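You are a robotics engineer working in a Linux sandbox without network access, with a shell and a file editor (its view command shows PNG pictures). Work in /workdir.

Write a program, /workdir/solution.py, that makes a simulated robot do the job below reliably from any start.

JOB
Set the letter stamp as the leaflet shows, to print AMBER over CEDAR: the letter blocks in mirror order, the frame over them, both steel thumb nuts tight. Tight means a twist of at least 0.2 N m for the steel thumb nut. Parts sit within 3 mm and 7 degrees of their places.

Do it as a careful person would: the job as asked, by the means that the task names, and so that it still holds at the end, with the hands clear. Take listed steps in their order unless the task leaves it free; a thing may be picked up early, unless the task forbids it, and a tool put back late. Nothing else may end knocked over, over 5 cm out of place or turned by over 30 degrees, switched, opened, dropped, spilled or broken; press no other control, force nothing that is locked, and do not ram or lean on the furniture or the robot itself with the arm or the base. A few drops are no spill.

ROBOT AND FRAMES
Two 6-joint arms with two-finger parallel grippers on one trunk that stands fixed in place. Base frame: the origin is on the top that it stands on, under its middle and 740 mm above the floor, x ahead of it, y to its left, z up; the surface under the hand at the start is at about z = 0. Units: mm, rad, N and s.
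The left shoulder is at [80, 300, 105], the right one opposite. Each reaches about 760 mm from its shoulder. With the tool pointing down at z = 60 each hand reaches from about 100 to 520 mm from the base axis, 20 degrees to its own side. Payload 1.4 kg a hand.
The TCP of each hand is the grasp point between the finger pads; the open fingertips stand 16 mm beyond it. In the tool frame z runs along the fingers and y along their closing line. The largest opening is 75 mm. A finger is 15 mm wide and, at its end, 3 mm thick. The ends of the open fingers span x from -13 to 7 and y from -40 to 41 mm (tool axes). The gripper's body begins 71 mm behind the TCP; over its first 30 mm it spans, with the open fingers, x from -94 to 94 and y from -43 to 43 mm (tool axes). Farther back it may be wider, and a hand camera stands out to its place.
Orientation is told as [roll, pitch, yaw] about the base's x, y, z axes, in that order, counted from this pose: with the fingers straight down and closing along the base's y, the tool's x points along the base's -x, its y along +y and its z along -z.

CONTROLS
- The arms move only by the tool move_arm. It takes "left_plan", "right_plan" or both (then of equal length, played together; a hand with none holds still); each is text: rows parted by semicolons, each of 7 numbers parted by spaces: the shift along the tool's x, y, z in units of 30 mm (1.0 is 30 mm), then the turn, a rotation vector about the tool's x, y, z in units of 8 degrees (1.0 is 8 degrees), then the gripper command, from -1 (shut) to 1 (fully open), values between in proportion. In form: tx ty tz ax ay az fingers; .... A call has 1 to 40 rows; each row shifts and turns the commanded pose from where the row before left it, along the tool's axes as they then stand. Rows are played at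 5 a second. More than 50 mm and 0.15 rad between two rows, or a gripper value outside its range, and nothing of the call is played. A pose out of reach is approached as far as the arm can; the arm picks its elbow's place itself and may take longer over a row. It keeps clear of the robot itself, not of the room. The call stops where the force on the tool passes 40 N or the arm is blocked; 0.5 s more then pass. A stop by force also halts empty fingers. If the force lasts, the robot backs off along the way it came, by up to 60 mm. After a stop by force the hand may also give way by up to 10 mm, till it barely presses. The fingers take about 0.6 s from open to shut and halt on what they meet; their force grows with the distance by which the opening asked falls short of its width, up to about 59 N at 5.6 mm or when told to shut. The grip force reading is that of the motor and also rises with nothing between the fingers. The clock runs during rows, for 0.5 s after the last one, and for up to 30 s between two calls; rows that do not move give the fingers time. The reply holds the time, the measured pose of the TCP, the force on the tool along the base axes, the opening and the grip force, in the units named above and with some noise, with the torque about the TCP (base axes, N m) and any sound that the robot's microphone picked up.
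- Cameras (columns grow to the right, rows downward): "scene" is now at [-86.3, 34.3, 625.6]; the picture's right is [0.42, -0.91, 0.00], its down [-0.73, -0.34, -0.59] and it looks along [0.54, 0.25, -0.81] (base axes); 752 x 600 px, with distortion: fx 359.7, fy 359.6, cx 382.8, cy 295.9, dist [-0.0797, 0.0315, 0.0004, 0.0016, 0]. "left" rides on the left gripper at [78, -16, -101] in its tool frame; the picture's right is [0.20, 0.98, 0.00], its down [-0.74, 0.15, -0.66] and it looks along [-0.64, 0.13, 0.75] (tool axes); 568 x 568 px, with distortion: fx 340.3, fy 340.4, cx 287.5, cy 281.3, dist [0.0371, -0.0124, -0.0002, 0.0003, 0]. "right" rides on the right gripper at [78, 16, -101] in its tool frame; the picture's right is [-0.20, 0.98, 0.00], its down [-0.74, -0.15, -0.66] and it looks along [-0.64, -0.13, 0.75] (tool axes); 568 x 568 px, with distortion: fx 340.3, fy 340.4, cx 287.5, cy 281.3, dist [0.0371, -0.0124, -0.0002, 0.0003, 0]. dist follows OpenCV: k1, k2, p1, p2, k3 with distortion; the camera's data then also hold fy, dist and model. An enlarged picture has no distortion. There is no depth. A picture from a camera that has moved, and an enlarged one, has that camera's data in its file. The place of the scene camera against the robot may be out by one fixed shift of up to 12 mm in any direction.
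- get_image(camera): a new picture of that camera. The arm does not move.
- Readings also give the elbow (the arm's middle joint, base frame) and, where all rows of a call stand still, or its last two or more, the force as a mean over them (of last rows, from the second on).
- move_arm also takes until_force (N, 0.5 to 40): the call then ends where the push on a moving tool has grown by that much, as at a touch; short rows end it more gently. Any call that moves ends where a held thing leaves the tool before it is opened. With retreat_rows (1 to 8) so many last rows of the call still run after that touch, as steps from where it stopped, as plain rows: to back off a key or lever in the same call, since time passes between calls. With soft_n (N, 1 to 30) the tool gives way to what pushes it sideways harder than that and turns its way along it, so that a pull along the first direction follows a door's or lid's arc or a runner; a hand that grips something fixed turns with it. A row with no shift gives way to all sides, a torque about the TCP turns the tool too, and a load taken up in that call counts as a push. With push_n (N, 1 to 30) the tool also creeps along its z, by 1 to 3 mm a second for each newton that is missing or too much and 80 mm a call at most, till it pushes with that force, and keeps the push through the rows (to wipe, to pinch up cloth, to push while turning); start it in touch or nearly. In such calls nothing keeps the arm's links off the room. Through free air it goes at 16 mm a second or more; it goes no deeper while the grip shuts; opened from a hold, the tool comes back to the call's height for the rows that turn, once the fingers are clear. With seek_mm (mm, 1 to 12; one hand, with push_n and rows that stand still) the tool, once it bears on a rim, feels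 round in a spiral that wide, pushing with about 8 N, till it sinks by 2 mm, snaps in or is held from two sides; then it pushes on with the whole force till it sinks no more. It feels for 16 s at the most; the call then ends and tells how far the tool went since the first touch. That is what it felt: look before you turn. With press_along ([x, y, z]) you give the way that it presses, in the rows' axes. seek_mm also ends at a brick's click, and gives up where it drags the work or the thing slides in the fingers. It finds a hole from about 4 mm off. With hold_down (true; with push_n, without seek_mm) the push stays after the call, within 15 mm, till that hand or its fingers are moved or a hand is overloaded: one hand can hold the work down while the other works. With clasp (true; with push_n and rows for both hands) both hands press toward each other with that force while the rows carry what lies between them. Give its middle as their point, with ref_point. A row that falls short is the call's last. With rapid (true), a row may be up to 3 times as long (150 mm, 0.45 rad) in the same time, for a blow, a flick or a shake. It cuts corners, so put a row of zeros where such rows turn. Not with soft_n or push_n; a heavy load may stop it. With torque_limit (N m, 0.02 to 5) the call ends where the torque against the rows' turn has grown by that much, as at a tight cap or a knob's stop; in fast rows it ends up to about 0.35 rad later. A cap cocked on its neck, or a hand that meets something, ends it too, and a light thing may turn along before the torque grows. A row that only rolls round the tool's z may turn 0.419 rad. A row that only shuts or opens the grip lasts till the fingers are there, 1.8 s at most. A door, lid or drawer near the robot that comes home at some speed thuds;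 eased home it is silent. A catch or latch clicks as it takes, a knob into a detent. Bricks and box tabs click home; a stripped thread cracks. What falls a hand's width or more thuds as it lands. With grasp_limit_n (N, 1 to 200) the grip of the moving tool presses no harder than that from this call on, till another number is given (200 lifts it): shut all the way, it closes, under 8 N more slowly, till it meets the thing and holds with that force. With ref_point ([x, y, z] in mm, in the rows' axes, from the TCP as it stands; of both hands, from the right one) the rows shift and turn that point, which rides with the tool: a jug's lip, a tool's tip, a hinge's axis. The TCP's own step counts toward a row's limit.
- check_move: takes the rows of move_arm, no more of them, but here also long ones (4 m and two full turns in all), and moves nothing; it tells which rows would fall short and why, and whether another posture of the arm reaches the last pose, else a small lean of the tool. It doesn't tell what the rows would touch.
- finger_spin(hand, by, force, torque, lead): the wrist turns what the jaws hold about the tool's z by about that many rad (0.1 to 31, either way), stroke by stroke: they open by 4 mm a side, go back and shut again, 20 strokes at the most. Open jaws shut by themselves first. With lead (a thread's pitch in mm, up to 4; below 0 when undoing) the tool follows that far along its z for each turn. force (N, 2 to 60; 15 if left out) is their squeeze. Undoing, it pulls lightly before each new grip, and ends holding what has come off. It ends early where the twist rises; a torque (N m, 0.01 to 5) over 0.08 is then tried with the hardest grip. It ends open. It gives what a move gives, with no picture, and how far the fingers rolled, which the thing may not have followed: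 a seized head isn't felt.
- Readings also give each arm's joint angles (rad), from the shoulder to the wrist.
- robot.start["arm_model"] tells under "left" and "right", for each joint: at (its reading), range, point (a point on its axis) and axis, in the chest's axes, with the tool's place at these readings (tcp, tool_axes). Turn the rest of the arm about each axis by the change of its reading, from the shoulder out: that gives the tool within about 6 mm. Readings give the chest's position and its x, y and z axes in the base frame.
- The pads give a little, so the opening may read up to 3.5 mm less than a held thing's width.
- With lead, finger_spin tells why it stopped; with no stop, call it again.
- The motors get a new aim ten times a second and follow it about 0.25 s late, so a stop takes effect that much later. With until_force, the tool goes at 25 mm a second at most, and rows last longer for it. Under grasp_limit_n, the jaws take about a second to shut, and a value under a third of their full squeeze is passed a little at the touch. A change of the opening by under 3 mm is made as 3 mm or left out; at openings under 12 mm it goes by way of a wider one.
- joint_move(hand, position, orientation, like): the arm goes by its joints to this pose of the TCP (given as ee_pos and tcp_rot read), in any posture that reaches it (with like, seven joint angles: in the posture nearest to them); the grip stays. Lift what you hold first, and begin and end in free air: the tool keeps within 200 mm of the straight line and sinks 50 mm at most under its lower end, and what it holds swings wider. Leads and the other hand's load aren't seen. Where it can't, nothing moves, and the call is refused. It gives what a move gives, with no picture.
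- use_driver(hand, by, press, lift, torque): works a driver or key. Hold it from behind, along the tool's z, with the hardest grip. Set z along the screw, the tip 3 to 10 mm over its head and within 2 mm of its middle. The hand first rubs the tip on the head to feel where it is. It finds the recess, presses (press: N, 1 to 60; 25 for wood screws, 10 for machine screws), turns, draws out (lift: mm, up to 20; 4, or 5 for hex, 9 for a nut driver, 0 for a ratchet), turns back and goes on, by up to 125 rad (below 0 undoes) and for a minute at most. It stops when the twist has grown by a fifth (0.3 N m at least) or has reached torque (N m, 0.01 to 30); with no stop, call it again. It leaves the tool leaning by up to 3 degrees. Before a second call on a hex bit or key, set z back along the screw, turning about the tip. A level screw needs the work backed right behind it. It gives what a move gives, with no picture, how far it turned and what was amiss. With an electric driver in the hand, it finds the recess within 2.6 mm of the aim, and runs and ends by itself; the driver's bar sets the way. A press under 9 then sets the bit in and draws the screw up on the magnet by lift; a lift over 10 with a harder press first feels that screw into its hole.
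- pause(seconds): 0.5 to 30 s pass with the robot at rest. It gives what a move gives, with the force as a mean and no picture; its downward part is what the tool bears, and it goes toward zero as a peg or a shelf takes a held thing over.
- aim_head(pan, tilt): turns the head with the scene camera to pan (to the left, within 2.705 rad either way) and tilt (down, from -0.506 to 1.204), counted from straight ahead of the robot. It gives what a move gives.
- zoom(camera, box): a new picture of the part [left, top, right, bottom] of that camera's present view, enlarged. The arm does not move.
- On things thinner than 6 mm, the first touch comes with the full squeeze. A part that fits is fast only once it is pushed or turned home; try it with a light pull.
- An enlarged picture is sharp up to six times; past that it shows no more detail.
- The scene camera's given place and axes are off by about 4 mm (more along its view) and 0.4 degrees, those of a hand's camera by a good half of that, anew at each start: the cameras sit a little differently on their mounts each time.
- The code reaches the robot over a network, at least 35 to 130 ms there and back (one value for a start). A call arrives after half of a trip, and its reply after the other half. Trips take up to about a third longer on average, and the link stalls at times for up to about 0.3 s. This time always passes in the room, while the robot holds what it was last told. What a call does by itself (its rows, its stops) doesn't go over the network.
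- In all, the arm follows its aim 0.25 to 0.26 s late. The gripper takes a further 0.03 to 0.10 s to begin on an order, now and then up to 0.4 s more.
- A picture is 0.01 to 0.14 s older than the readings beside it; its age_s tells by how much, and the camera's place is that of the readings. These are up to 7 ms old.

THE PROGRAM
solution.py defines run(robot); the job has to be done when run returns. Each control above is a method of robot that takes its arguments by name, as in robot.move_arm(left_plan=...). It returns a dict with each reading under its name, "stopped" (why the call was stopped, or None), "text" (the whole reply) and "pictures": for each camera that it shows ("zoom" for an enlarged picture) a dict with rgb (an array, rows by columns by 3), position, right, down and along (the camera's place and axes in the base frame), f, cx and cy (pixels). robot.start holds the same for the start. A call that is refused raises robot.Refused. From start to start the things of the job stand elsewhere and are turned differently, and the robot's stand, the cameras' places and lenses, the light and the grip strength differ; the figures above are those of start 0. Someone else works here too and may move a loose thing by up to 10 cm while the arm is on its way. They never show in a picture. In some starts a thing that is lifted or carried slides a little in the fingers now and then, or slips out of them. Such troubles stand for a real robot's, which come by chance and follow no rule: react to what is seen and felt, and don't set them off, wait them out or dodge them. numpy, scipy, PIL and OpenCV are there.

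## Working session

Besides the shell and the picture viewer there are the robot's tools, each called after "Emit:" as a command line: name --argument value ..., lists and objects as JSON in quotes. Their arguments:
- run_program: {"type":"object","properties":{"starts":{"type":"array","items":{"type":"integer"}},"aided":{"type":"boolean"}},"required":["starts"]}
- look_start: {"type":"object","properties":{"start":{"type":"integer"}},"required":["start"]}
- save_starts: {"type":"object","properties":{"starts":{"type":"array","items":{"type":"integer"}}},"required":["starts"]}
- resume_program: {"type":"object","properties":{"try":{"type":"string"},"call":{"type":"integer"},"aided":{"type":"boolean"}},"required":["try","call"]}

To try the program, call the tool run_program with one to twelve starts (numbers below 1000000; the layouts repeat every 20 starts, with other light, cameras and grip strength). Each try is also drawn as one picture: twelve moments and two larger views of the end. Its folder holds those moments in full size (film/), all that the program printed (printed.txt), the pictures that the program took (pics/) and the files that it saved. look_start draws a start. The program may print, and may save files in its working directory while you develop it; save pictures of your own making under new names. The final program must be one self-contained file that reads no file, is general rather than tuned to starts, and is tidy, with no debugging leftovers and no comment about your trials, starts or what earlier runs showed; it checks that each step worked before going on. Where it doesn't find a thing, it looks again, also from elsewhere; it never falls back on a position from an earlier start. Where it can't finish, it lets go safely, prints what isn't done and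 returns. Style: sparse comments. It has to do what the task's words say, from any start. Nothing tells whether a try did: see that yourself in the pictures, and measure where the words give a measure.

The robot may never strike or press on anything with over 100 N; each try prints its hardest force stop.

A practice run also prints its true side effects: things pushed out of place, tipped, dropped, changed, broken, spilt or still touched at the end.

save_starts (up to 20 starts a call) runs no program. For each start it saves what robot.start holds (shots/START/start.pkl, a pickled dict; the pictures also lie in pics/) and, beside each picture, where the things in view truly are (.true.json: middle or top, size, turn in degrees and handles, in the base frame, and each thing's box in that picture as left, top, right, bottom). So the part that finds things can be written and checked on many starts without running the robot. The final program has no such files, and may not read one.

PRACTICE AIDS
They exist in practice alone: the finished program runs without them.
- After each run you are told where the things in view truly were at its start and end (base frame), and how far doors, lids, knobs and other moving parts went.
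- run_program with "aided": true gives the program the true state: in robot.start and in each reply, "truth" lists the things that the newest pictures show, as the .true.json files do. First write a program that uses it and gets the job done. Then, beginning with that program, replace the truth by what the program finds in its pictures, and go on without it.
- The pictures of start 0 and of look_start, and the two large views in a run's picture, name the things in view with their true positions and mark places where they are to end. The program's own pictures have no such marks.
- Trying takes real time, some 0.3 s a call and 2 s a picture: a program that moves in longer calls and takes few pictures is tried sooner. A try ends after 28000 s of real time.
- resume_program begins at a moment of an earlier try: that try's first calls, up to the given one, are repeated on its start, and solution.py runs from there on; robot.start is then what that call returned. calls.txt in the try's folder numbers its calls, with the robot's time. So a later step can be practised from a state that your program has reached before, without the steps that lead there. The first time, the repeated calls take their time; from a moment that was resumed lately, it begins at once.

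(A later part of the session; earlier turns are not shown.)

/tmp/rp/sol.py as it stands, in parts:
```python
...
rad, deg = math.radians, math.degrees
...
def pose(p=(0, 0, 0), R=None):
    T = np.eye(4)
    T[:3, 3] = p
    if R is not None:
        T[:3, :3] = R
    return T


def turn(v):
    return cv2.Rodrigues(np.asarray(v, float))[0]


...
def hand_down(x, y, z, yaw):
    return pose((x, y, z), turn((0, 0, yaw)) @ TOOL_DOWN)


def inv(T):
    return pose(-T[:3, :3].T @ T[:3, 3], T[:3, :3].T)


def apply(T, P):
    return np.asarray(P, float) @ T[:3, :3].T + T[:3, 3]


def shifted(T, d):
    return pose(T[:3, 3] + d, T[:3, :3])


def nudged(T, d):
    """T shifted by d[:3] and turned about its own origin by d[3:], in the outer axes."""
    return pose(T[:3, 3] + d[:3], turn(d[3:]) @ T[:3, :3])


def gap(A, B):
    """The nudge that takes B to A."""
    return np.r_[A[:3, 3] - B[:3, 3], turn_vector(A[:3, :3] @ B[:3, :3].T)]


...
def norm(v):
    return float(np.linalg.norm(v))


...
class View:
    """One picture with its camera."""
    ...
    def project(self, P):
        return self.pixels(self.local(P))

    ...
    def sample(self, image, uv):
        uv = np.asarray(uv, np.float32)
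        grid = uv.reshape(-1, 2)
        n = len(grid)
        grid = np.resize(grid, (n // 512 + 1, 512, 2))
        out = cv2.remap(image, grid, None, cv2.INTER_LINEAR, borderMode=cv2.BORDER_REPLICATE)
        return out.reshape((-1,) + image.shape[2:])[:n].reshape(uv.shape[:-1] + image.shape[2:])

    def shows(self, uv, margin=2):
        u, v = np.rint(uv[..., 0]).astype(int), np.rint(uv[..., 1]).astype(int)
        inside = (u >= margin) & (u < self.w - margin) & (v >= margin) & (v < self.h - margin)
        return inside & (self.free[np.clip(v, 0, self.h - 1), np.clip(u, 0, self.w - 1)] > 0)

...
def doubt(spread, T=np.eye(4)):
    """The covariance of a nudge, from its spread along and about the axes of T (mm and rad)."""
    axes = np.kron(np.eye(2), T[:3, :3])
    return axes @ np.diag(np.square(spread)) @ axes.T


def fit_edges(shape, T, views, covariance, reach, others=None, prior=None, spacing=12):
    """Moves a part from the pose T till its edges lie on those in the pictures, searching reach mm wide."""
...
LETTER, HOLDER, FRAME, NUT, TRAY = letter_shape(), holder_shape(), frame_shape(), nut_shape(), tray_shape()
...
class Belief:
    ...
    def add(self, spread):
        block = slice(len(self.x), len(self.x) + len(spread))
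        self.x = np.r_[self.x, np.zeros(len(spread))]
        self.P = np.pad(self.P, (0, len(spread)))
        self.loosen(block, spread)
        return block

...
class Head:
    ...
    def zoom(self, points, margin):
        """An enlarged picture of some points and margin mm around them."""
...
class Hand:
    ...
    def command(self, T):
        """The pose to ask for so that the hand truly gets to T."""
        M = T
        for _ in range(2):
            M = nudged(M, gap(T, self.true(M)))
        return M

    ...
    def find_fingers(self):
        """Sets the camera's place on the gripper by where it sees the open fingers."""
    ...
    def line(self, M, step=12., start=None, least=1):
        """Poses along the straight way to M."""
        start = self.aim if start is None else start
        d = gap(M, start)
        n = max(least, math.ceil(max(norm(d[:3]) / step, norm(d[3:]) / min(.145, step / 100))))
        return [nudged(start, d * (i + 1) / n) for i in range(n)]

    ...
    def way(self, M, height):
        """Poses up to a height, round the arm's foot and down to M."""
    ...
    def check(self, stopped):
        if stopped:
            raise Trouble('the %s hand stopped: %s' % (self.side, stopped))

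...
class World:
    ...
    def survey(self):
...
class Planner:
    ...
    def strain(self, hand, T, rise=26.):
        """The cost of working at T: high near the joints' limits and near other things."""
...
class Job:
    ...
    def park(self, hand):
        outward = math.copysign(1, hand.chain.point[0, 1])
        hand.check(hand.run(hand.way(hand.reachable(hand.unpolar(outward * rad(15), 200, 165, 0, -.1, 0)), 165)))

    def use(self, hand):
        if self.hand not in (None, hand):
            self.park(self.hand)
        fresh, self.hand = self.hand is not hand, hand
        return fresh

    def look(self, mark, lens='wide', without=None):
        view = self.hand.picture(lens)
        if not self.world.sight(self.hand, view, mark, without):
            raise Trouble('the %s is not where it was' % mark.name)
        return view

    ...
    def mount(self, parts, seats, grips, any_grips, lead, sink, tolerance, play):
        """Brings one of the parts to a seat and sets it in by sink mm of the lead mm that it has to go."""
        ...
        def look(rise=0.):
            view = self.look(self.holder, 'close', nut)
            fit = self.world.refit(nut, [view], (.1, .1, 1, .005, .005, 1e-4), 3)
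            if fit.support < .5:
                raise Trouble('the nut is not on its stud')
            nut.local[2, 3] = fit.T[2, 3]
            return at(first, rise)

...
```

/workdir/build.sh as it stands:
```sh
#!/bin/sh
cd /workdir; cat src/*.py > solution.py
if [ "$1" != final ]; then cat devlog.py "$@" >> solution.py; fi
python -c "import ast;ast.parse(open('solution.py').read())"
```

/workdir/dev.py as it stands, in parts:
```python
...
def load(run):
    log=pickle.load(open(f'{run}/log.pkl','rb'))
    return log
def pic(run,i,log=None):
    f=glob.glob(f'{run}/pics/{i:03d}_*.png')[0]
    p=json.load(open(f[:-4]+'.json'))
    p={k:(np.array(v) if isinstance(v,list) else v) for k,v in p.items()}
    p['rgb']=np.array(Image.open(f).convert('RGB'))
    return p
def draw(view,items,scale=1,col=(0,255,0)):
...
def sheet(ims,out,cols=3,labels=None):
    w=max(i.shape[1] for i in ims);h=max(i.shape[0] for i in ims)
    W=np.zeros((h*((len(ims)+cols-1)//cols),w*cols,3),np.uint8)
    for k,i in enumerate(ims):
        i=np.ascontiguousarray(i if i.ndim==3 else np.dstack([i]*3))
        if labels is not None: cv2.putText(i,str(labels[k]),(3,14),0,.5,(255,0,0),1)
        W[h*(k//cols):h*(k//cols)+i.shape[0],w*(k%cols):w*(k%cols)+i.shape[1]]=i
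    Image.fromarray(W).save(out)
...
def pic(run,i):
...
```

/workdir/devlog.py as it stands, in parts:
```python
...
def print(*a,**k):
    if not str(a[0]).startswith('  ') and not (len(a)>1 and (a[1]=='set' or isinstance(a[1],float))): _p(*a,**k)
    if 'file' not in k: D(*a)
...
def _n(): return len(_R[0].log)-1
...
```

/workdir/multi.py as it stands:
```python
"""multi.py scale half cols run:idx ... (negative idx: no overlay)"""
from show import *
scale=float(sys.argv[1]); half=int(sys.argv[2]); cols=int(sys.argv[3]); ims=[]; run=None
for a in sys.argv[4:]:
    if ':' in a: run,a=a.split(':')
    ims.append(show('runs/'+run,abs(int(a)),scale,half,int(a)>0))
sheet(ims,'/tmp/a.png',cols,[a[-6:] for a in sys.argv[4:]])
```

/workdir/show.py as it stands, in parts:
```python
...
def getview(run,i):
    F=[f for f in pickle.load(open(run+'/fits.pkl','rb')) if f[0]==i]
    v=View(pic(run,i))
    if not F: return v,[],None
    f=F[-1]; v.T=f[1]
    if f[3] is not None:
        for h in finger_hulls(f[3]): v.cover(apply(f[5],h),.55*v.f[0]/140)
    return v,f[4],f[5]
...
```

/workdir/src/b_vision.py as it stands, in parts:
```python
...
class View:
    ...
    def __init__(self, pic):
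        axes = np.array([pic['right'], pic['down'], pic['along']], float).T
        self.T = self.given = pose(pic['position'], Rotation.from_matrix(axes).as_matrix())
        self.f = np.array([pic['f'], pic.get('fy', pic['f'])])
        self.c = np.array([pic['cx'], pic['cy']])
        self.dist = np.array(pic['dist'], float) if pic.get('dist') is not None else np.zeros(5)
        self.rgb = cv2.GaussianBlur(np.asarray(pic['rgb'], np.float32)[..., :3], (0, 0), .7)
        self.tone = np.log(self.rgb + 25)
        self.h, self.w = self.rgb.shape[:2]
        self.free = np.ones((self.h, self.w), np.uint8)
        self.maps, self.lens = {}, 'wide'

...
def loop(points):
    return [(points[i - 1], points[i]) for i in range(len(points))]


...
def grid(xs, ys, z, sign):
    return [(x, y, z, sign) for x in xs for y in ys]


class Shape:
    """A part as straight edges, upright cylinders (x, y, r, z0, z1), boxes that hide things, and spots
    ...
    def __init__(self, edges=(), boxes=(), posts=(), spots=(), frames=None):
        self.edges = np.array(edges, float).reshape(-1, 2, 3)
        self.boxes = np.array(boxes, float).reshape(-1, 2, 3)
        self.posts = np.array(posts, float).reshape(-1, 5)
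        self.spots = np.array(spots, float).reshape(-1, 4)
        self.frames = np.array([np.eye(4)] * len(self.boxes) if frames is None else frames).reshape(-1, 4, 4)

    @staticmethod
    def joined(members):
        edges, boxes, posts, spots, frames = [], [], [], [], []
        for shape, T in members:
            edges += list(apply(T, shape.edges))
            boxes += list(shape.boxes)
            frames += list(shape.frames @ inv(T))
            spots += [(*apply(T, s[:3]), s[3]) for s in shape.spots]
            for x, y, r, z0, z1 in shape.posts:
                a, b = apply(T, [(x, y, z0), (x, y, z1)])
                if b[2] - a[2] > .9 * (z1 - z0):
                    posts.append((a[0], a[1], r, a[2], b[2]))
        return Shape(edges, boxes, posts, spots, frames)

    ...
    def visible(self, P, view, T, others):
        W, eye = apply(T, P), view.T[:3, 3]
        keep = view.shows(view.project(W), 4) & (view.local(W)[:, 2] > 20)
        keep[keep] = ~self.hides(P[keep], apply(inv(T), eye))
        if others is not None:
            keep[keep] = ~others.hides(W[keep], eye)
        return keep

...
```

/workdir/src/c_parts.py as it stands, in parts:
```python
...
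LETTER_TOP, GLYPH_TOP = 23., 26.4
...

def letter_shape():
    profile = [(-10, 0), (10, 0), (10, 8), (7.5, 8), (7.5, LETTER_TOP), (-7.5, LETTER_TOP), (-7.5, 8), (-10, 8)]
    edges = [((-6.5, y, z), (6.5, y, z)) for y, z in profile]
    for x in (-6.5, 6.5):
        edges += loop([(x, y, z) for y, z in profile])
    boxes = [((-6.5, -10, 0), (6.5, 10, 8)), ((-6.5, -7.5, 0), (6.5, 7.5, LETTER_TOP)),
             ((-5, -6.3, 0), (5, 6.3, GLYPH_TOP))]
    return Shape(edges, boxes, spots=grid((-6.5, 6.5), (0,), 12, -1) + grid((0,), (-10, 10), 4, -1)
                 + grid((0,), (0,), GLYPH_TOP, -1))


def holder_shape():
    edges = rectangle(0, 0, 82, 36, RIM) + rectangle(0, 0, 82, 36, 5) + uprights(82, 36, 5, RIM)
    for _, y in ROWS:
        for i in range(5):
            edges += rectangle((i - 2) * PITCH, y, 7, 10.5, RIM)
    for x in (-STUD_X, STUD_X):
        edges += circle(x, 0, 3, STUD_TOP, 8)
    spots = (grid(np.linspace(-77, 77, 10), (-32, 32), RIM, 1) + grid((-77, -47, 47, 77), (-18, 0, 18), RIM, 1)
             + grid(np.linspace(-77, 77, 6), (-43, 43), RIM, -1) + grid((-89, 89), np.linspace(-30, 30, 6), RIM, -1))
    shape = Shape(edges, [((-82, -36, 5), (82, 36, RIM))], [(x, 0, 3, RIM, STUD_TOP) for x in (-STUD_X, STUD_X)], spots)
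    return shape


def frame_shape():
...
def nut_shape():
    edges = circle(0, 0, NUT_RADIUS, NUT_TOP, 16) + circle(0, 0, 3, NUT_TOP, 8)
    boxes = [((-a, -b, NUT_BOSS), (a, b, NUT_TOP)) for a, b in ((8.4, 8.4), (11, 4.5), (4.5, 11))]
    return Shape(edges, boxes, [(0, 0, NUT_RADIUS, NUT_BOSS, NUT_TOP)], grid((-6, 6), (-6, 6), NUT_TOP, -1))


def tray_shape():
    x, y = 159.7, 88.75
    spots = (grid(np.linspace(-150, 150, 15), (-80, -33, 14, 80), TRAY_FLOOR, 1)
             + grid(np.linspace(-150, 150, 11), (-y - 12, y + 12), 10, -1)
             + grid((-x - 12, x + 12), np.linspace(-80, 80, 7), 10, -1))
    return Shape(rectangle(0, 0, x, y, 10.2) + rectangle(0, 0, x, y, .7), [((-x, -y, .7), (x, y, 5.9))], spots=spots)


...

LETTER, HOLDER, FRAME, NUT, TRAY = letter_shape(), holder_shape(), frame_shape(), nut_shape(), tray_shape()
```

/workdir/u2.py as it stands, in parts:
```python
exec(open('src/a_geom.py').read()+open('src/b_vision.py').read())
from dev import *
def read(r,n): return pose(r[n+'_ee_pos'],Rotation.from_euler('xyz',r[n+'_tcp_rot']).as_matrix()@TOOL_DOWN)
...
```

```bash
cd /workdir && grep "in_hand\|try\|put back" runs/021_start25/dev.txt | sed 's/  */ /g' | cut -c1-120 | sed -n 1,62p
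```

```text
 [26] in_hand R [-0.66 0.28 -0.46 0.16 0.79 0.08] 0.94 27
 [28] in_hand R [-0.54 0.32 -0.49 0.25 1.22 0.13] 0.99 27
 [30] in_hand R [-0.48 0.35 -0.5 0.33 1.41 0.18] 0.98 28
 [32] in_hand R [-0.45 0.37 -0.5 0.39 1.53 0.23] 0.99 28
 [34] in_hand R [-0.43 0.37 -0.51 0.44 1.61 0.27] 0.99 28
 [36] in_hand R [-0.47 0.34 -0.44 0.47 1.61 0.3 ] 0.97 28
 [38] in_hand R [-7.2 0.46 1.17 0.55 0.92 0.29] 0.82 21
 try 0 [-0.46 0.39 -1.58] [-0.26 -0. 0.12] -> [6.05 0.59 6.52] [0.17 0.34 0.1 ] [0.7, 0.3, 0.7]
 [52] in_hand E [-0.6 0.16 -0.47 0.02 1.14 0.05] 1.0 19
 [54] in_hand E [-0.54 0.28 -0.46 0.03 1.5 0.11] 1.0 19
 [56] in_hand E [-0.52 0.32 -0.41 0.04 1.67 0.14] 1.0 20
 [58] in_hand E [-0.51 0.28 -0.43 0.05 1.7 0.14] 1.0 19
 [60] in_hand E [-0.51 0.3 -0.42 0.07 1.75 0.16] 0.95 20
 [62] in_hand E [-0.51 0.25 -0.4 0.08 1.77 0.15] 1.0 19
 [64] in_hand E [-1. 0.44 -0.84 0.12 2.13 0.18] 0.88 20
 try 0 [0.28 0.7 1.32] [-0.16 -0.13 0.34] -> [0.68 0.47 4.34] [-0.26 -0.51 0.25] [-0.5, 0.4, 1.3]
 [77] in_hand B [-0.5 0.19 -0.36 0.08 0.76 0.07] 0.99 23
 [79] in_hand B [-0.38 0.34 -0.29 0.18 1.27 0.13] 1.0 23
 [81] in_hand B [-0.34 0.36 -0.28 0.24 1.45 0.17] 1.0 24
 [83] in_hand B [-2.65 0.35 -1.06 0.24 2.01 0.17] 0.88 20
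 try 0 [-0.21 -0.56 -0.89] [-0.35 -0.14 -0.3 ] -> [ 2.3 -0.12 5.26] [-0.67 -0.65 -0.26] [-0.3, -0.5, 0.3]
 [96] in_hand M [-3.23 0.04 -0.82 0. 1.11 0.07] 0.88 19
 put back 3.3303351074597485
 [101] in_hand M [-3.15 0.15 -0.83 0.03 1.21 0.12] 1.0 19
 [114] in_hand M [ 0.22 0.24 -0.06 0.09 1.09 0.07] 0.94 23
 [116] in_hand M [ 0.32 0.31 -0.08 0.13 1.54 0.12] 1.0 23
 [118] in_hand M [-0.63 0.4 -0.5 0.12 1.24 0.12] 1.0 21
 try 0 [ 0.06 0.55 -1.24] [-0.06 -0.56 0.23] -> [0.98 0.11 5.06] [-0.01 -0.37 0.22] [1.0, 1.5, 0.9]
 [135] in_hand A [ 0.04 -0.06 -0.21 0.02 1.14 -0.04] 1.0 16
 [137] in_hand A [ 0.15 -0. -0.26 0.05 1.55 -0.06] 1.0 16
 [139] in_hand A [ 0.2 0.05 -0.28 0.08 1.71 -0.06] 1.0 16
 [141] in_hand A [ 0.94 0.05 -4.34 0.09 -2.53 -0.08] 0.88 11
 try 0 [-0.18 -0.34 0.91] [-0.04 -0.05 -0.02] -> [-1.87 -0.58 0.41] [ 1.47 3.89 -0.03] [0.8, 0.1, 0.7]
 put back 4.441985201502708
 [145] in_hand A [ 2. -0.05 -3.87 0.12 -1.55 -0.14] 0.99 16
 [159] in_hand A [ 0.12 -0.1 -0.12 0.02 1.01 -0.05] 0.85 13
 [161] in_hand A [ 0.23 -0.1 -0.15 0.03 1.4 -0.06] 0.79 14
 [163] in_hand A [ 0.31 -0.04 -0.16 0.04 1.59 -0.06] 0.86 14
 [165] in_hand A [ 0.31 -0.06 -0.17 0.05 1.64 -0.07] 0.86 14
 [167] in_hand A [ 0.33 -0.15 -0.14 0.05 1.7 -0.09] 0.92 14
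 [169] in_hand A [ 0.32 -0.13 -0.15 0.06 1.68 -0.09] 0.86 14
 [171] in_hand A [ 0.44 -0.13 -4.28 0.07 -3.91 -0.11] 0.88 11
 try 0 [-0.08 0.31 0.51] [-0.13 -0.14 -0.14] -> [-1.91 -0.55 1.09] [ 1.94 4.76 -0.1 ] [0.4, 1.6, 2.2]
 put back 4.309037275642116
 [175] in_hand A [ 2.35 -0.14 -3.93 0.08 -1.19 -0.14] 0.9 13
 [189] in_hand A [ 0.11 -0. -0.17 -0. 1.02 -0.04] 0.95 20
 [191] in_hand A [ 0.2 -0.04 -0.19 -0.01 1.37 -0.08] 0.95 20
 [193] in_hand A [ 0.24 -0.04 -0.19 -0.01 1.51 -0.12] 1.0 19
 [195] in_hand A [ 0.25 -0.04 -0.19 -0.01 1.57 -0.15] 1.0 19
 [197] in_hand A [ 0.36 -0.07 -4.16 -0.02 -3.64 -0.15] 0.88 16
 try 0 [ 0.06 -0.39 -0.17] [-0.04 -0.03 -0.3 ] -> [-1.83 0. 1.74] [ 1.99 4.82 -0.26] [-0.7, 0.4, 1.1]
 put back 4.172140623341011
 [201] in_hand A [ 1.74 -0.17 -3.52 -0.02 -1.99 -0.2 ] 0.94 18
 [215] in_hand A [ 0.18 0.02 -0.16 -0. 1.06 -0.03] 1.0 18
 [217] in_hand A [ 0.27 0.1 -0.19 0.02 1.43 -0.03] 1.0 17
 [219] in_hand A [ 0.29 0.05 -0.16 0.03 1.59 -0.05] 1.0 17
 [221] in_hand A [-1.75 0.05 -0.22 0.04 -2.38 -0.06] 0.9 13
 try 0 [-0.57 0.18 -0.06] [-0.08 -0.12 0.06] -> [0.58 0.26 6.03] [ 1.54 3.55 -0.01] [-1.2, 0.8, 1.4]
 [239] in_hand R [ 0.03 0.26 -0.13 0.14 1.28 0.02] 0.9 25
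 [241] in_hand R [-0.08 0.37 -0.14 0.19 1.51 0.09] 1.0 23
 [243] in_hand R [ 0.22 0.38 -0.07 0.21 2.14 0.16] 0.95 25
 try 0 [ 0.11 -0.03 0.61] [ 0.07 -0.25 0.12] -> [-0.02 0.74 2.94] [-0.18 -1. 0.18] [-0.3, -0.2, 2.1]
```

```bash
cd /workdir && python multi.py 0.6 0 3 021_start25:-36 -38 -96 -139 -141 -145 && python -c "
from PIL import Image; print(Image.open('/tmp/a.png').size)"
```

```text
(1023, 682)
```

View /tmp/a.png

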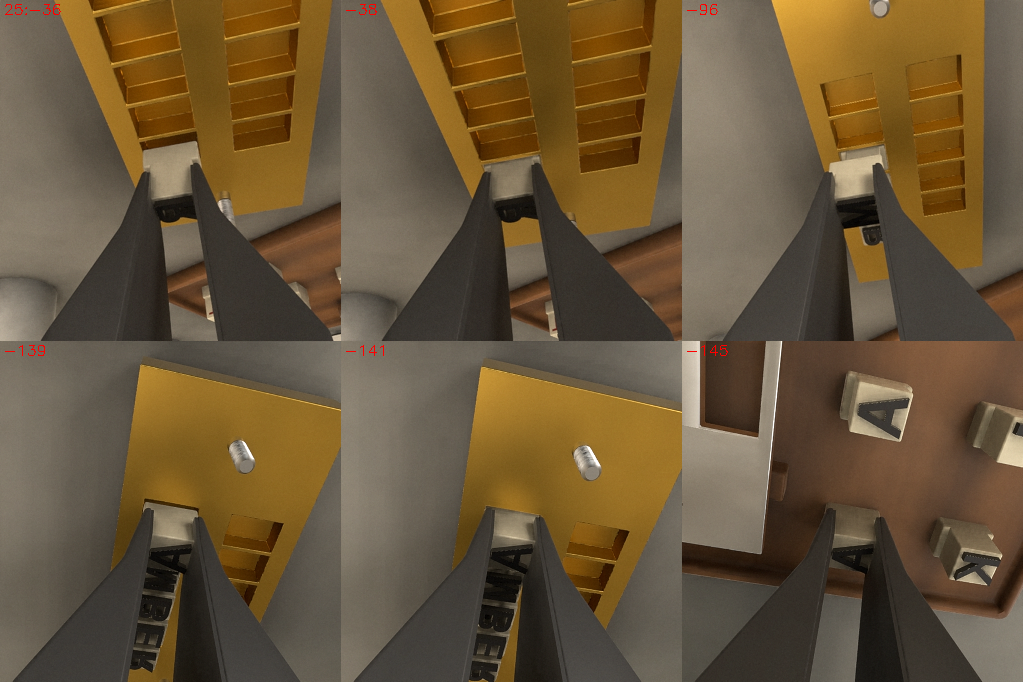

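```bash
cd /workdir && cat > w1.py <<'EOF'
"""rectified tops of the letters from the hand pictures"""
from show import *
import collections
best=collections.defaultdict(list)
for run in ['021_start20','021_start21','021_start24','021_start23','021_start25']:
    run='runs/'+run
    for f in pickle.load(open(run+'/fits.pkl','rb')):
        if f[3] is None: continue
        v=None
        for n,T in f[4]:
            if len(n)!=1 or abs(T[2,3]-6)>.1 or '*'+n in dict(f[4]): continue
            top=apply(T,(0,0,26.4)); d=f[1][:3,3]-top
            ang=deg(math.acos(d[2]/norm(d)))
            if ang<22 and norm(d)<190:
                best[n].append((ang-(15 if f[2]=='close' else 0),run,f[0],T))
ims=[];labels=[]
for n in sorted(best):
    k=0
    for ang,run,i,T in sorted(best[n],key=lambda b:b[0]):
        v,_,_=getview(run,i); v.rgb=pic(run,i)['rgb'].astype(np.float32)
        X,Y=np.meshgrid(np.arange(-9,9.01,1/12),np.arange(9,-9.01,-1/12))
        uv=v.project(apply(T,np.stack([X,Y,X*0+26.4],-1)))
        if v.shows(uv).mean()<.99: continue
        im=v.sample(v.rgb,uv); im=np.clip((im/np.percentile(im,98))**.6*255,0,255).astype(np.uint8)
        for g in (-6,-3,0,3,6):
            p=int((g+9)*12); im[p,::6]=(0,255,0); im[::6,p]=(0,255,0)
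        ims.append(im); labels.append('%s %d %s'%(n,ang,v.lens)); k+=1
        if k==1: break
sheet(ims,'/tmp/a.png',4,labels); print(labels)
EOF
python w1.py
```

```text
['A 7 wide', 'C 8 wide', 'D 17 wide', 'E 14 wide', 'K 9 wide', 'L 9 wide', 'M 15 wide', 'P 9 wide', 'R 14 wide', 'T 12 wide']
```

View /tmp/a.png

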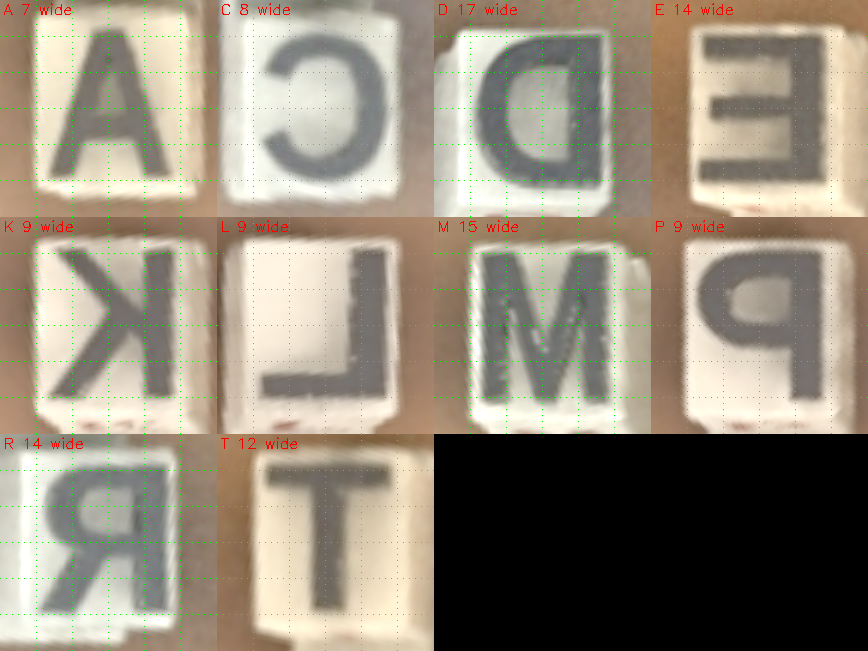

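```bash
cd /workdir && cat > x3.py <<'EOF'


def _exp(self):
    for hand in self.world.hands:
        self.park(hand); hand.find_fingers()
    self.world.survey()
    out=[]; done=set()
    for part in self.world.parts:
        if part.name in done or part.shape is not LETTER: continue
        done.add(part.name)
        opts=[]
        for hand in self.world.hands:
            for yaw in range(0,360,15):
                for lean in (-25,25,-20,20):
                    R=hand_down(0,0,0,rad(yaw))@pose(R=turn((0,rad(lean),0)))
                    cam=R@hand.mount@hand.lenses['wide']
                    if cam[2,2]>-math.cos(rad(27)): continue
                    T=shifted(R,part.T[:3,3]+(0,0,26+135)-cam[:3,3])
                    if T[2,3]<62: T=shifted(T,(0,0,62-T[2,3]))
                    opts.append((self.planner.strain(hand,T,0)+5*(hand is not self.hand),len(opts),hand,T))
        c,_,hand,T=min(opts)
        self.use(hand)
        hand.check(hand.run(hand.way(hand.command(T),110),rest=2))
        view=self.look(self.tray)
        hand.check(hand.run(hand.line(nudged(hand.aim,gap(T,hand.T))),rest=2))
        view=self.look(self.tray)
        u,v=view.project(apply(part.T,(0,0,25)))
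        u,v=int(np.clip(u,50,518)),int(np.clip(v,50,518))
        z=View(self.robot.zoom(camera=hand.side,box=[u-48,v-48,u+48,v+48])['pictures']['zoom'])
        out.append((part.name,_n(),view.T@inv(view.given)@z.given,part.T))
        pickle.dump(out,open('tops.pkl','wb'))
    self.park(self.hand)
Job.run=_exp
EOF
./build.sh x3.py && echo built
```

```text
built
```

Emit:
run_program --starts '[20]'

```text
start 20: the program ran to its end; ended at 106 s after 69 calls; force stops 0; side effects: none; picture: runs/022_start20/film.png
truly, at the start (base frame, mm): brass letter holder middle [258.0, 111.0, 21.0], turned -88.0 degrees; letter a middle [396.0, 174.0, 19.0], turned -91.0 degrees; letter a middle [395.0, 132.0, 19.0], turned -91.0 degrees; letter b middle [395.0, 90.0, 19.0], turned -91.0 degrees; letter c middle [394.0, 48.0, 19.0], turned -91.0 degrees; letter d middle [393.0, 6.0, 19.0], turned -91.0 degrees; letter e middle [392.0, -36.0, 19.0], turned -91.0 degrees; letter e middle [391.0, -78.0, 19.0], turned -91.0 degrees; letter m middle [351.0, 91.0, 19.0], turned -91.0 degrees; letter r middle [349.0, 7.0, 19.0], turned -91.0 degrees; letter r middle [348.0, -35.0, 19.0], turned -91.0 degrees; locking frame middle [453.0, 107.0, 21.0], turned -91.0 degrees; steel thumb nut middle [451.0, -11.0, 14.0], turned 89.0 degrees; steel thumb nut middle [450.0, -69.0, 14.0], turned 89.0 degrees; mould pipe middle [433.0, -225.0, 50.0], turned -90.0 degrees; mould pipe middle [343.0, -225.0, 50.0], turned -90.0 degrees
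truly, at the end (base frame, mm): brass letter holder middle [258.0, 111.0, 21.0], turned -88.0 degrees; letter a middle [396.0, 174.0, 19.0], turned -91.0 degrees; letter a middle [395.0, 132.0, 19.0], turned -91.0 degrees; letter b middle [395.0, 90.0, 19.0], turned -91.0 degrees; letter c middle [394.0, 48.0, 19.0], turned -91.0 degrees; letter d middle [393.0, 6.0, 19.0], turned -91.0 degrees; letter e middle [392.0, -36.0, 19.0], turned -91.0 degrees; letter e middle [391.0, -78.0, 19.0], turned -91.0 degrees; letter m middle [351.0, 91.0, 19.0], turned -91.0 degrees; letter r middle [349.0, 7.0, 19.0], turned -91.0 degrees; letter r middle [348.0, -35.0, 19.0], turned -91.0 degrees; locking frame middle [453.0, 107.0, 21.0], turned -91.0 degrees; steel thumb nut middle [451.0, -11.0, 14.0], turned 89.0 degrees; steel thumb nut middle [450.0, -69.0, 14.0], turned 89.0 degrees; cross divider middle [262.0, 390.0, 29.0], turned -90.0 degrees; cross divider middle [228.0, 390.0, 29.0], turned -90.0 degrees
calls 70 pics 38
```

```bash
cd /workdir && cat > w2.py <<'EOF'
from show import *
run='runs/022_start20'; ims=[];labels=[]; S=16; tops={}
for n,i,V,T in pickle.load(open(run+'/tops.pkl','rb')):
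    v=View(pic(run,i)); v.T=V; v.rgb=pic(run,i)['rgb'].astype(np.float32)
    fit=fit_edges(LETTER,T,[v],doubt((1,1,.02,1e-4,1e-4,.02)),1.5,spacing=20)
    e=apply(inv(fit.T),V[:3,3]); print(n,gap(fit.T,T),round(fit.support,2),e); T=fit.T
    X,Y=np.meshgrid(np.arange(-8,8.01,1/S),np.arange(8.5,-8.51,-1/S))
    uv=v.project(apply(T,np.stack([-X,Y,X*0+26.4],-1)))
    im=v.sample(v.rgb,uv); tops[n]=(im.copy(),e); im=np.clip((im/np.percentile(im,98))**.6*255,0,255).astype(np.uint8)
    for g in (-6,-4,-2,0,2,4,6):
        im[int((8.5-g)*S),::4]=(0,255,0); im[::4,int((g+8)*S)]=(0,255,0)
    ims.append(im); labels.append(n)
sheet(ims,'/tmp/a.png',4,labels); pickle.dump(tops,open('/tmp/tops.pkl','wb'))
EOF
python w2.py
```

```text
A [ 0.09 -0.31  0.   -0.    0.   -0.  ] 1.0 [ -2.32  -0.7  179.02]
B [ 0.02 -0.27  0.   -0.   -0.   -0.  ] 1.0 [ -2.75  -1.39 178.03]
C [-0.09  0.11  0.    0.   -0.    0.  ] 0.97 [  0.41   1.11 178.7 ]
D [-0.15 -0.01  0.    0.   -0.   -0.  ] 0.97 [ -0.66   0.78 180.2 ]
E [-0.01  0.16  0.   -0.   -0.    0.  ] 0.97 [  0.39  -0.46 180.58]
K [ 0.08 -0.25  0.   -0.   -0.    0.  ] 0.96 [  1.33  -0.64 179.38]
L [ 0.1  -0.17  0.   -0.    0.   -0.  ] 0.98 [  1.     0.65 181.53]
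M [ 0.07 -0.29  0.   -0.    0.    0.  ] 0.98 [ -0.41   0.21 179.24]
P [ 0.    0.17  0.   -0.   -0.    0.  ] 0.96 [ -0.14  -0.2  179.74]
R [-0.07  0.06  0.    0.   -0.    0.  ] 0.97 [  0.97   0.95 181.01]
T [ 0.01  0.18  0.    0.   -0.    0.  ] 0.95 [  1.04  -0.38 179.11]
```

View /tmp/a.png

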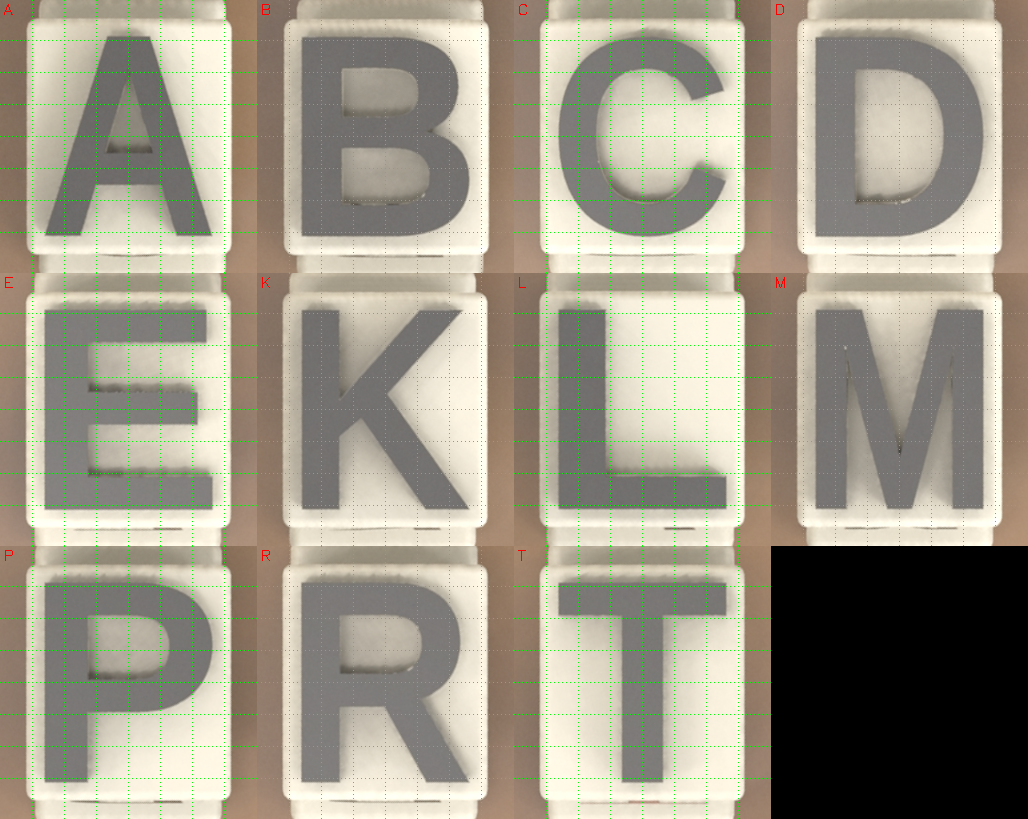

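```bash
cd /workdir && cat > w3.py <<'EOF'
import pickle,cv2,numpy as np,textwrap
tops=pickle.load(open('/tmp/tops.pkl','rb')); S=16; out={}
for n,(im,e) in tops.items():
    g=im.mean(2); g=cv2.resize(g,None,fx=2,fy=2,interpolation=cv2.INTER_CUBIC)
    H,W=g.shape; X=((np.arange(W)+.5)/2-.5)/S-8; Y=8.5-((np.arange(H)+.5)/2-.5)/S
    inside=(abs(X)[None]<5.6)&(abs(Y)[:,None]<6.6)
    lo,hi=np.percentile(g[inside],20),np.percentile(g[inside],90)
    m=((g<lo+.16*(hi-lo))&inside).astype(np.uint8)
    m=cv2.morphologyEx(m,cv2.MORPH_OPEN,np.ones((5,5),np.uint8))
    cs,h=cv2.findContours(m,cv2.RETR_CCOMP,cv2.CHAIN_APPROX_NONE); rings=[]
    for c in cs:
        if cv2.contourArea(c)<600: continue
        p=cv2.approxPolyDP(c,5.5,True)[:,0]; rings.append(np.c_[X[p[:,0]],Y[p[:,1]]])
    allp=np.vstack(rings); lo,hi=allp.min(0),allp.max(0); print(n,lo,hi,(hi-lo),[len(r) for r in rings])
    out[n]=[np.rint(((r-lo)/(hi-lo)*2-1)*(52,62)).astype(int) for r in rings]
for n,r in out.items(): print(n,' | '.join(' '.join('%d,%d'%tuple(p) for p in q) for q in r))
EOF
python w3.py
```

```text
A [-5.140625 -6.140625] [5.109375 6.234375] [10.25  12.375] [8, 10]
B [-5.171875 -6.171875] [5.171875 6.140625] [10.34375 12.3125 ] [14, 7, 8]
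C [-5.203125 -6.203125] [5.109375 6.453125] [10.3125  12.65625] [30]
D [-5.171875 -6.203125] [5.109375 6.390625] [10.28125 12.59375] [11, 15]
E [-5.171875 -6.203125] [5.203125 6.203125] [10.375   12.40625] [18]
K [-5.171875 -6.171875] [5.078125 6.171875] [10.25    12.34375] [13]
L [-5.171875 -6.171875] [5.171875 6.234375] [10.34375 12.40625] [10]
M [-5.171875 -6.171875] [5.171875 6.171875] [10.34375 12.34375] [17]
P [-5.171875 -6.171875] [5.234375 6.484375] [10.40625 12.65625] [14, 9]
R [-5.203125 -6.171875] [5.078125 6.484375] [10.28125 12.65625] [18, 9]
T [-5.203125 -6.171875] [5.203125 6.484375] [10.40625 12.65625] [11]
A -13,62 -52,-62 -30,-62 -20,-30 21,-31 31,-61 52,-62 13,62 | 5,23 12,0 6,-3 -4,-3 -9,1 -11,-1 -9,9 -6,8 -3,20 5,20
B -52,62 -52,-62 14,-62 39,-54 48,-44 52,-31 48,-11 31,4 41,15 45,27 45,39 40,49 31,57 15,62 | -28,-8 4,-7 16,-8 26,-16 27,-30 10,-38 -27,-37 | -27,42 12,42 20,35 20,21 17,17 -17,17 -25,22 -27,19
C 3,62 -21,56 -39,43 -49,24 -52,-3 -49,-26 -36,-48 -16,-59 6,-62 24,-59 38,-51 47,-41 52,-28 44,-22 36,-19 19,-38 20,-35 2,-37 -11,-33 -28,-13 -29,5 -25,23 -10,38 2,41 20,35 32,22 51,28 44,43 35,51 14,62
D -52,60 -52,-62 3,-62 28,-53 45,-35 52,-13 52,14 43,38 31,50 5,61 -31,62 | -26,40 -7,41 6,38 15,33 24,22 28,7 28,-11 23,-26 14,-36 12,-33 -8,-38 -20,-37 -24,-35 -25,-28 -28,-26
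E 48,62 -52,62 -52,-62 52,-62 52,-43 49,-40 -16,-37 -23,-34 -25,-23 -25,-11 -23,-9 43,-9 42,10 32,15 -20,17 -25,35 -22,42 48,42
K -52,62 -52,-62 -29,-62 -29,-17 -16,-6 26,-62 52,-62 2,9 47,62 23,62 -21,15 -29,46 -29,62
L -52,62 -52,-62 52,-62 52,-43 4,-42 4,-39 -14,-38 -20,-35 -23,-21 -24,62
M -52,62 -52,-62 -34,-62 -33,-5 -27,9 -7,-62 7,-61 29,8 33,5 34,-62 52,-62 52,62 24,62 4,-11 0,-11 -6,1 -24,62
P 41,49 30,55 11,62 -32,62 -52,59 -52,-62 -26,-62 -25,-20 19,-18 31,-14 43,-4 50,7 52,21 48,39 | -25,39 5,40 16,37 22,32 25,25 23,10 7,5 -19,6 -21,8
R -52,59 -52,-62 -29,-62 -28,-17 -1,-16 27,-62 52,-62 25,-12 39,-1 46,12 47,33 40,47 31,54 10,60 9,62 -19,60 -20,62 -40,62 | -28,39 3,40 16,37 22,33 23,28 22,13 6,8 -22,9 -28,27
T 52,59 30,62 20,60 -39,61 -52,59 -52,40 -13,39 -12,-62 12,-62 13,39 52,40
```

```bash
cd /workdir && python - <<'EOF'
import re
s=open('src/c_parts.py').read()
a=s.index('def letter_shape():'); b=s.index('def holder_shape():')
new='''# Outlines of the raised letters as they print, in tenths of a millimetre.
GLYPHS = {
    'A': '-13,62 -52,-62 -30,-62 -20,-30 20,-30 30,-62 52,-62 13,62 | 0,40 14,-10 -14,-10',
    'B': '-52,62 -52,-62 14,-62 39,-54 52,-30 47,-10 28,3 42,15 45,36 33,57 8,62'
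         '| -26,42 10,42 20,35 20,21 8,13 -26,13 | -26,-7 14,-7 27,-17 27,-34 12,-42 -26,-42',
    'C': '3,62 -21,57 -40,43 -52,12 -50,-22 -37,-47 -18,-59 6,-62 30,-56 44,-44 52,-28 33,-19 21,-37 3,-42 '
         '-16,-35 -28,-13 -28,14 -17,35 2,42 21,37 31,23 50,28 41,48 25,59',
    'D': '-52,62 -52,-62 0,-62 28,-54 46,-34 52,0 46,34 28,54 0,62'
         '| -27,42 -2,42 18,33 28,12 28,-12 18,-33 -2,-42 -27,-42',
    'E': '48,62 -52,62 -52,-62 52,-62 52,-42 -25,-42 -25,-9 43,-9 43,11 -25,11 -25,42 48,42',
    'K': '-52,62 -52,-62 -29,-62 -29,-17 -15,-5 26,-62 52,-62 2,9 48,62 23,62 -29,6 -29,62',
    'L': '-52,62 -52,-62 52,-62 52,-42 -23,-42 -23,62',
    'M': '-52,62 -52,-62 -33,-62 -33,38 -7,-62 7,-62 33,38 33,-62 52,-62 52,62 24,62 0,-27 -24,62',
    'P': '-52,62 -52,-62 -25,-62 -25,-18 12,-18 36,-12 50,7 51,33 37,55 10,62 | -25,42 8,42 22,35 25,22 21,9 8,2 -25,2',
    'R': '-52,62 -52,-62 -28,-62 -28,-15 -1,-15 26,-62 52,-62 22,-10 40,2 47,25 42,47 27,59 5,62'
         '| -28,42 6,42 19,37 23,24 19,11 6,5 -28,5',
    'T': '52,62 -52,62 -52,42 -13,42 -13,-62 13,-62 13,42 52,42',
}


class Letter(Shape):
    """A letter block: a foot, a narrower body and on it the black letter in mirror image."""

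    FACE = np.array([(x, y, LETTER_TOP) for x in np.arange(-6, 6.1, .6) for y in np.arange(-6.9, 7, .6)])

    def __init__(self, outlines):
        profile = [(-10, 0), (10, 0), (10, 8), (7.5, 8), (7.5, LETTER_TOP), (-7.5, LETTER_TOP), (-7.5, 8), (-10, 8)]
        edges = [((-6.5, y, z), (6.5, y, z)) for y, z in profile]
        for x in (-6.5, 6.5):
            edges += loop([(x, y, z) for y, z in profile])
        boxes = [((-6.5, -10, 0), (6.5, 10, 8)), ((-6.5, -7.5, 0), (6.5, 7.5, LETTER_TOP))]
        spots = grid((-6.5, 6.5), (0,), 12, -1) + grid((0,), (-10, 10), 4, -1) + grid((0,), (0,), GLYPH_TOP, -1)
        super().__init__(edges, boxes, spots=spots)
        self.rough = Shape(edges, boxes + [((-5.2, -6.2, 0), (5.2, 6.2, GLYPH_TOP))], spots=spots)
        rings = [np.array([p.split(',') for p in ring.split()], int) * (-1, 1) for ring in outlines.split('|')]
        self.mask = cv2.fillPoly(np.zeros((160, 160), np.uint8), [(ring + 80).astype(np.int32) for ring in rings], 1)
        self.core = cv2.erode(self.mask, np.ones((5, 5), np.uint8))
        self.walls = np.concatenate([loop(ring / 10) for ring in rings])

    def inked(self, P, eye, mask=None):
        """Whether the lines of sight through the points P cross the raised letter."""
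        slope = (eye - P)[:, :2] / np.maximum(eye[2] - P[:, 2:], 1e-3)
        levels = np.linspace(LETTER_TOP, GLYPH_TOP, 5) - P[:, 2:]
        cells = np.clip(np.rint((P[:, None, :2] + slope[:, None] * levels[..., None]) * 10) + 80, 0, 159).astype(int)
        return (self.mask if mask is None else mask)[cells[..., 1], cells[..., 0]].any(1)

    def hides(self, P, eye):
        return super().hides(P, eye) | self.inked(P, eye, self.core)

    def outline(self, eye):
        along = self.walls[:, 1] - self.walls[:, 0]
        facing = ((eye[:2] - self.walls[:, 0]) * along[:, ::-1] * (-1, 1)).sum(1) > 0
        z = np.where(facing, LETTER_TOP, GLYPH_TOP)[:, None, None] * np.ones((2, 1))
        return np.concatenate([self.edges, np.concatenate([self.walls, z], 2)])

    def likeness(self, view, T, moves=((0, 0, 0),), others=None):
        """How well the top looks like this letter (up to 1), for each of some small shifts of the block."""
        P = self.FACE[self.visible(self.FACE + (0, 0, 4), view, shifted(T, -4 * T[:3, 2]), others)]
        if len(P) < 100:
            return np.zeros(len(moves))
        ink = self.inked(P, apply(inv(T), view.T[:3, 3])).astype(float)
        grey = view.sample(view.grey, view.project(apply(T, P) + np.asarray(moves)[:, None]))
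        return -standard(grey) @ standard(ink)


def standard(values):
    values = values - values.mean(-1, keepdims=True)
    return values / (np.linalg.norm(values, axis=-1, keepdims=True) + 1e-6)


'''
s=s[:a]+new+s[b:]
s=s.replace("LETTER, HOLDER, FRAME, NUT, TRAY = letter_shape(), holder_shape(), frame_shape(), nut_shape(), tray_shape()",
"LETTERS = {name: Letter(outlines) for name, outlines in GLYPHS.items()}\nHOLDER, FRAME, NUT, TRAY = holder_shape(), frame_shape(), nut_shape(), tray_shape()\nLETTER = LETTERS['A'].rough")
open('src/c_parts.py','w').write(s)
s=open('src/b_vision.py').read()
s=s.replace("        self.h, self.w = self.rgb.shape[:2]\n","        self.grey = self.tone.mean(2)\n        self.h, self.w = self.rgb.shape[:2]\n")
s=s.replace("""        self.frames = np.array([np.eye(4)] * len(self.boxes) if frames is None else frames).reshape(-1, 4, 4)
""","""        self.frames = np.array([np.eye(4)] * len(self.boxes) if frames is None else frames).reshape(-1, 4, 4)
        self.rough = self
""")
s=s.replace("""        for shape, T in members:
            edges += list(""","""        for shape, T in ((shape.rough, T) for shape, T in members):
            edges += list(""")
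open('src/b_vision.py','w').write(s)
EOF
cat > w4.py <<'EOF'
from show import *
run='runs/022_start20'; ims=[]
for n,i,V,T in pickle.load(open(run+'/tops.pkl','rb')):
    v=View(pic(run,i)); v.T=V
    fit=fit_edges(LETTERS[n],T,[v],doubt((1,1,.02,1e-4,1e-4,.02)),1.5,spacing=20)
    print(n,gap(fit.T,T),round(fit.support,2),fit.count,np.array([LETTERS[m].likeness(v,fit.T)[0] for m in LETTERS]))
    im=draw(v,[(LETTERS[n],fit.T,None)],1); u,w=v.project(apply(fit.T,(0,0,25))).astype(int)
    ims.append(im[max(0,w-130):w+130,max(0,u-130):u+130])
sheet(ims,'/tmp/a.png',4)
EOF
python w4.py
```

```text
A [ 0.1  -0.31  0.   -0.    0.    0.  ] 0.95 106 [ 0.65 -0.02  0.06 -0.08 -0.    0.16 -0.12  0.    0.01  0.18  0.11]
B [ 0.02 -0.27  0.   -0.   -0.   -0.  ] 0.86 120 [0.17 0.58 0.32 0.39 0.2  0.13 0.11 0.2  0.29 0.31 0.12]
C [-0.11  0.1   0.    0.   -0.    0.  ] 0.78 106 [ 0.07  0.29  0.74  0.28 -0.   -0.   -0.07  0.06  0.03  0.11  0.06]
D [-0.15 -0.01  0.    0.   -0.   -0.  ] 0.9 114 [ 0.13  0.45  0.33  0.74  0.15 -0.01  0.11  0.14  0.29  0.25  0.01]
E [-0.02  0.15  0.    0.   -0.    0.  ] 0.96 118 [0.23 0.36 0.21 0.2  0.66 0.29 0.27 0.3  0.24 0.3  0.24]
K [ 0.08 -0.27  0.    0.   -0.   -0.  ] 0.97 113 [0.14 0.01 0.13 0.02 0.14 0.79 0.17 0.25 0.08 0.27 0.12]
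L [ 0.09 -0.19  0.    0.    0.    0.  ] 0.96 94 [ 0.07  0.21  0.22  0.19  0.23  0.12  0.76  0.16 -0.03  0.14 -0.06]
M [ 0.07 -0.29  0.   -0.    0.   -0.  ] 0.91 131 [ 0.09  0.17  0.17  0.11  0.13  0.21 -0.    0.63  0.15  0.21  0.1 ]
P [ 0.01  0.16  0.   -0.   -0.    0.  ] 0.86 106 [ 0.16  0.25  0.13  0.16  0.29  0.1  -0.06  0.23  0.58  0.42  0.04]
R [-0.06  0.05  0.    0.   -0.    0.  ] 0.93 114 [0.29 0.34 0.18 0.2  0.24 0.31 0.13 0.25 0.37 0.71 0.04]
T [ 0.03  0.18  0.    0.   -0.   -0.  ] 0.94 97 [ 0.    0.1   0.03  0.1   0.27  0.2  -0.02  0.23  0.16  0.09  0.91]
```

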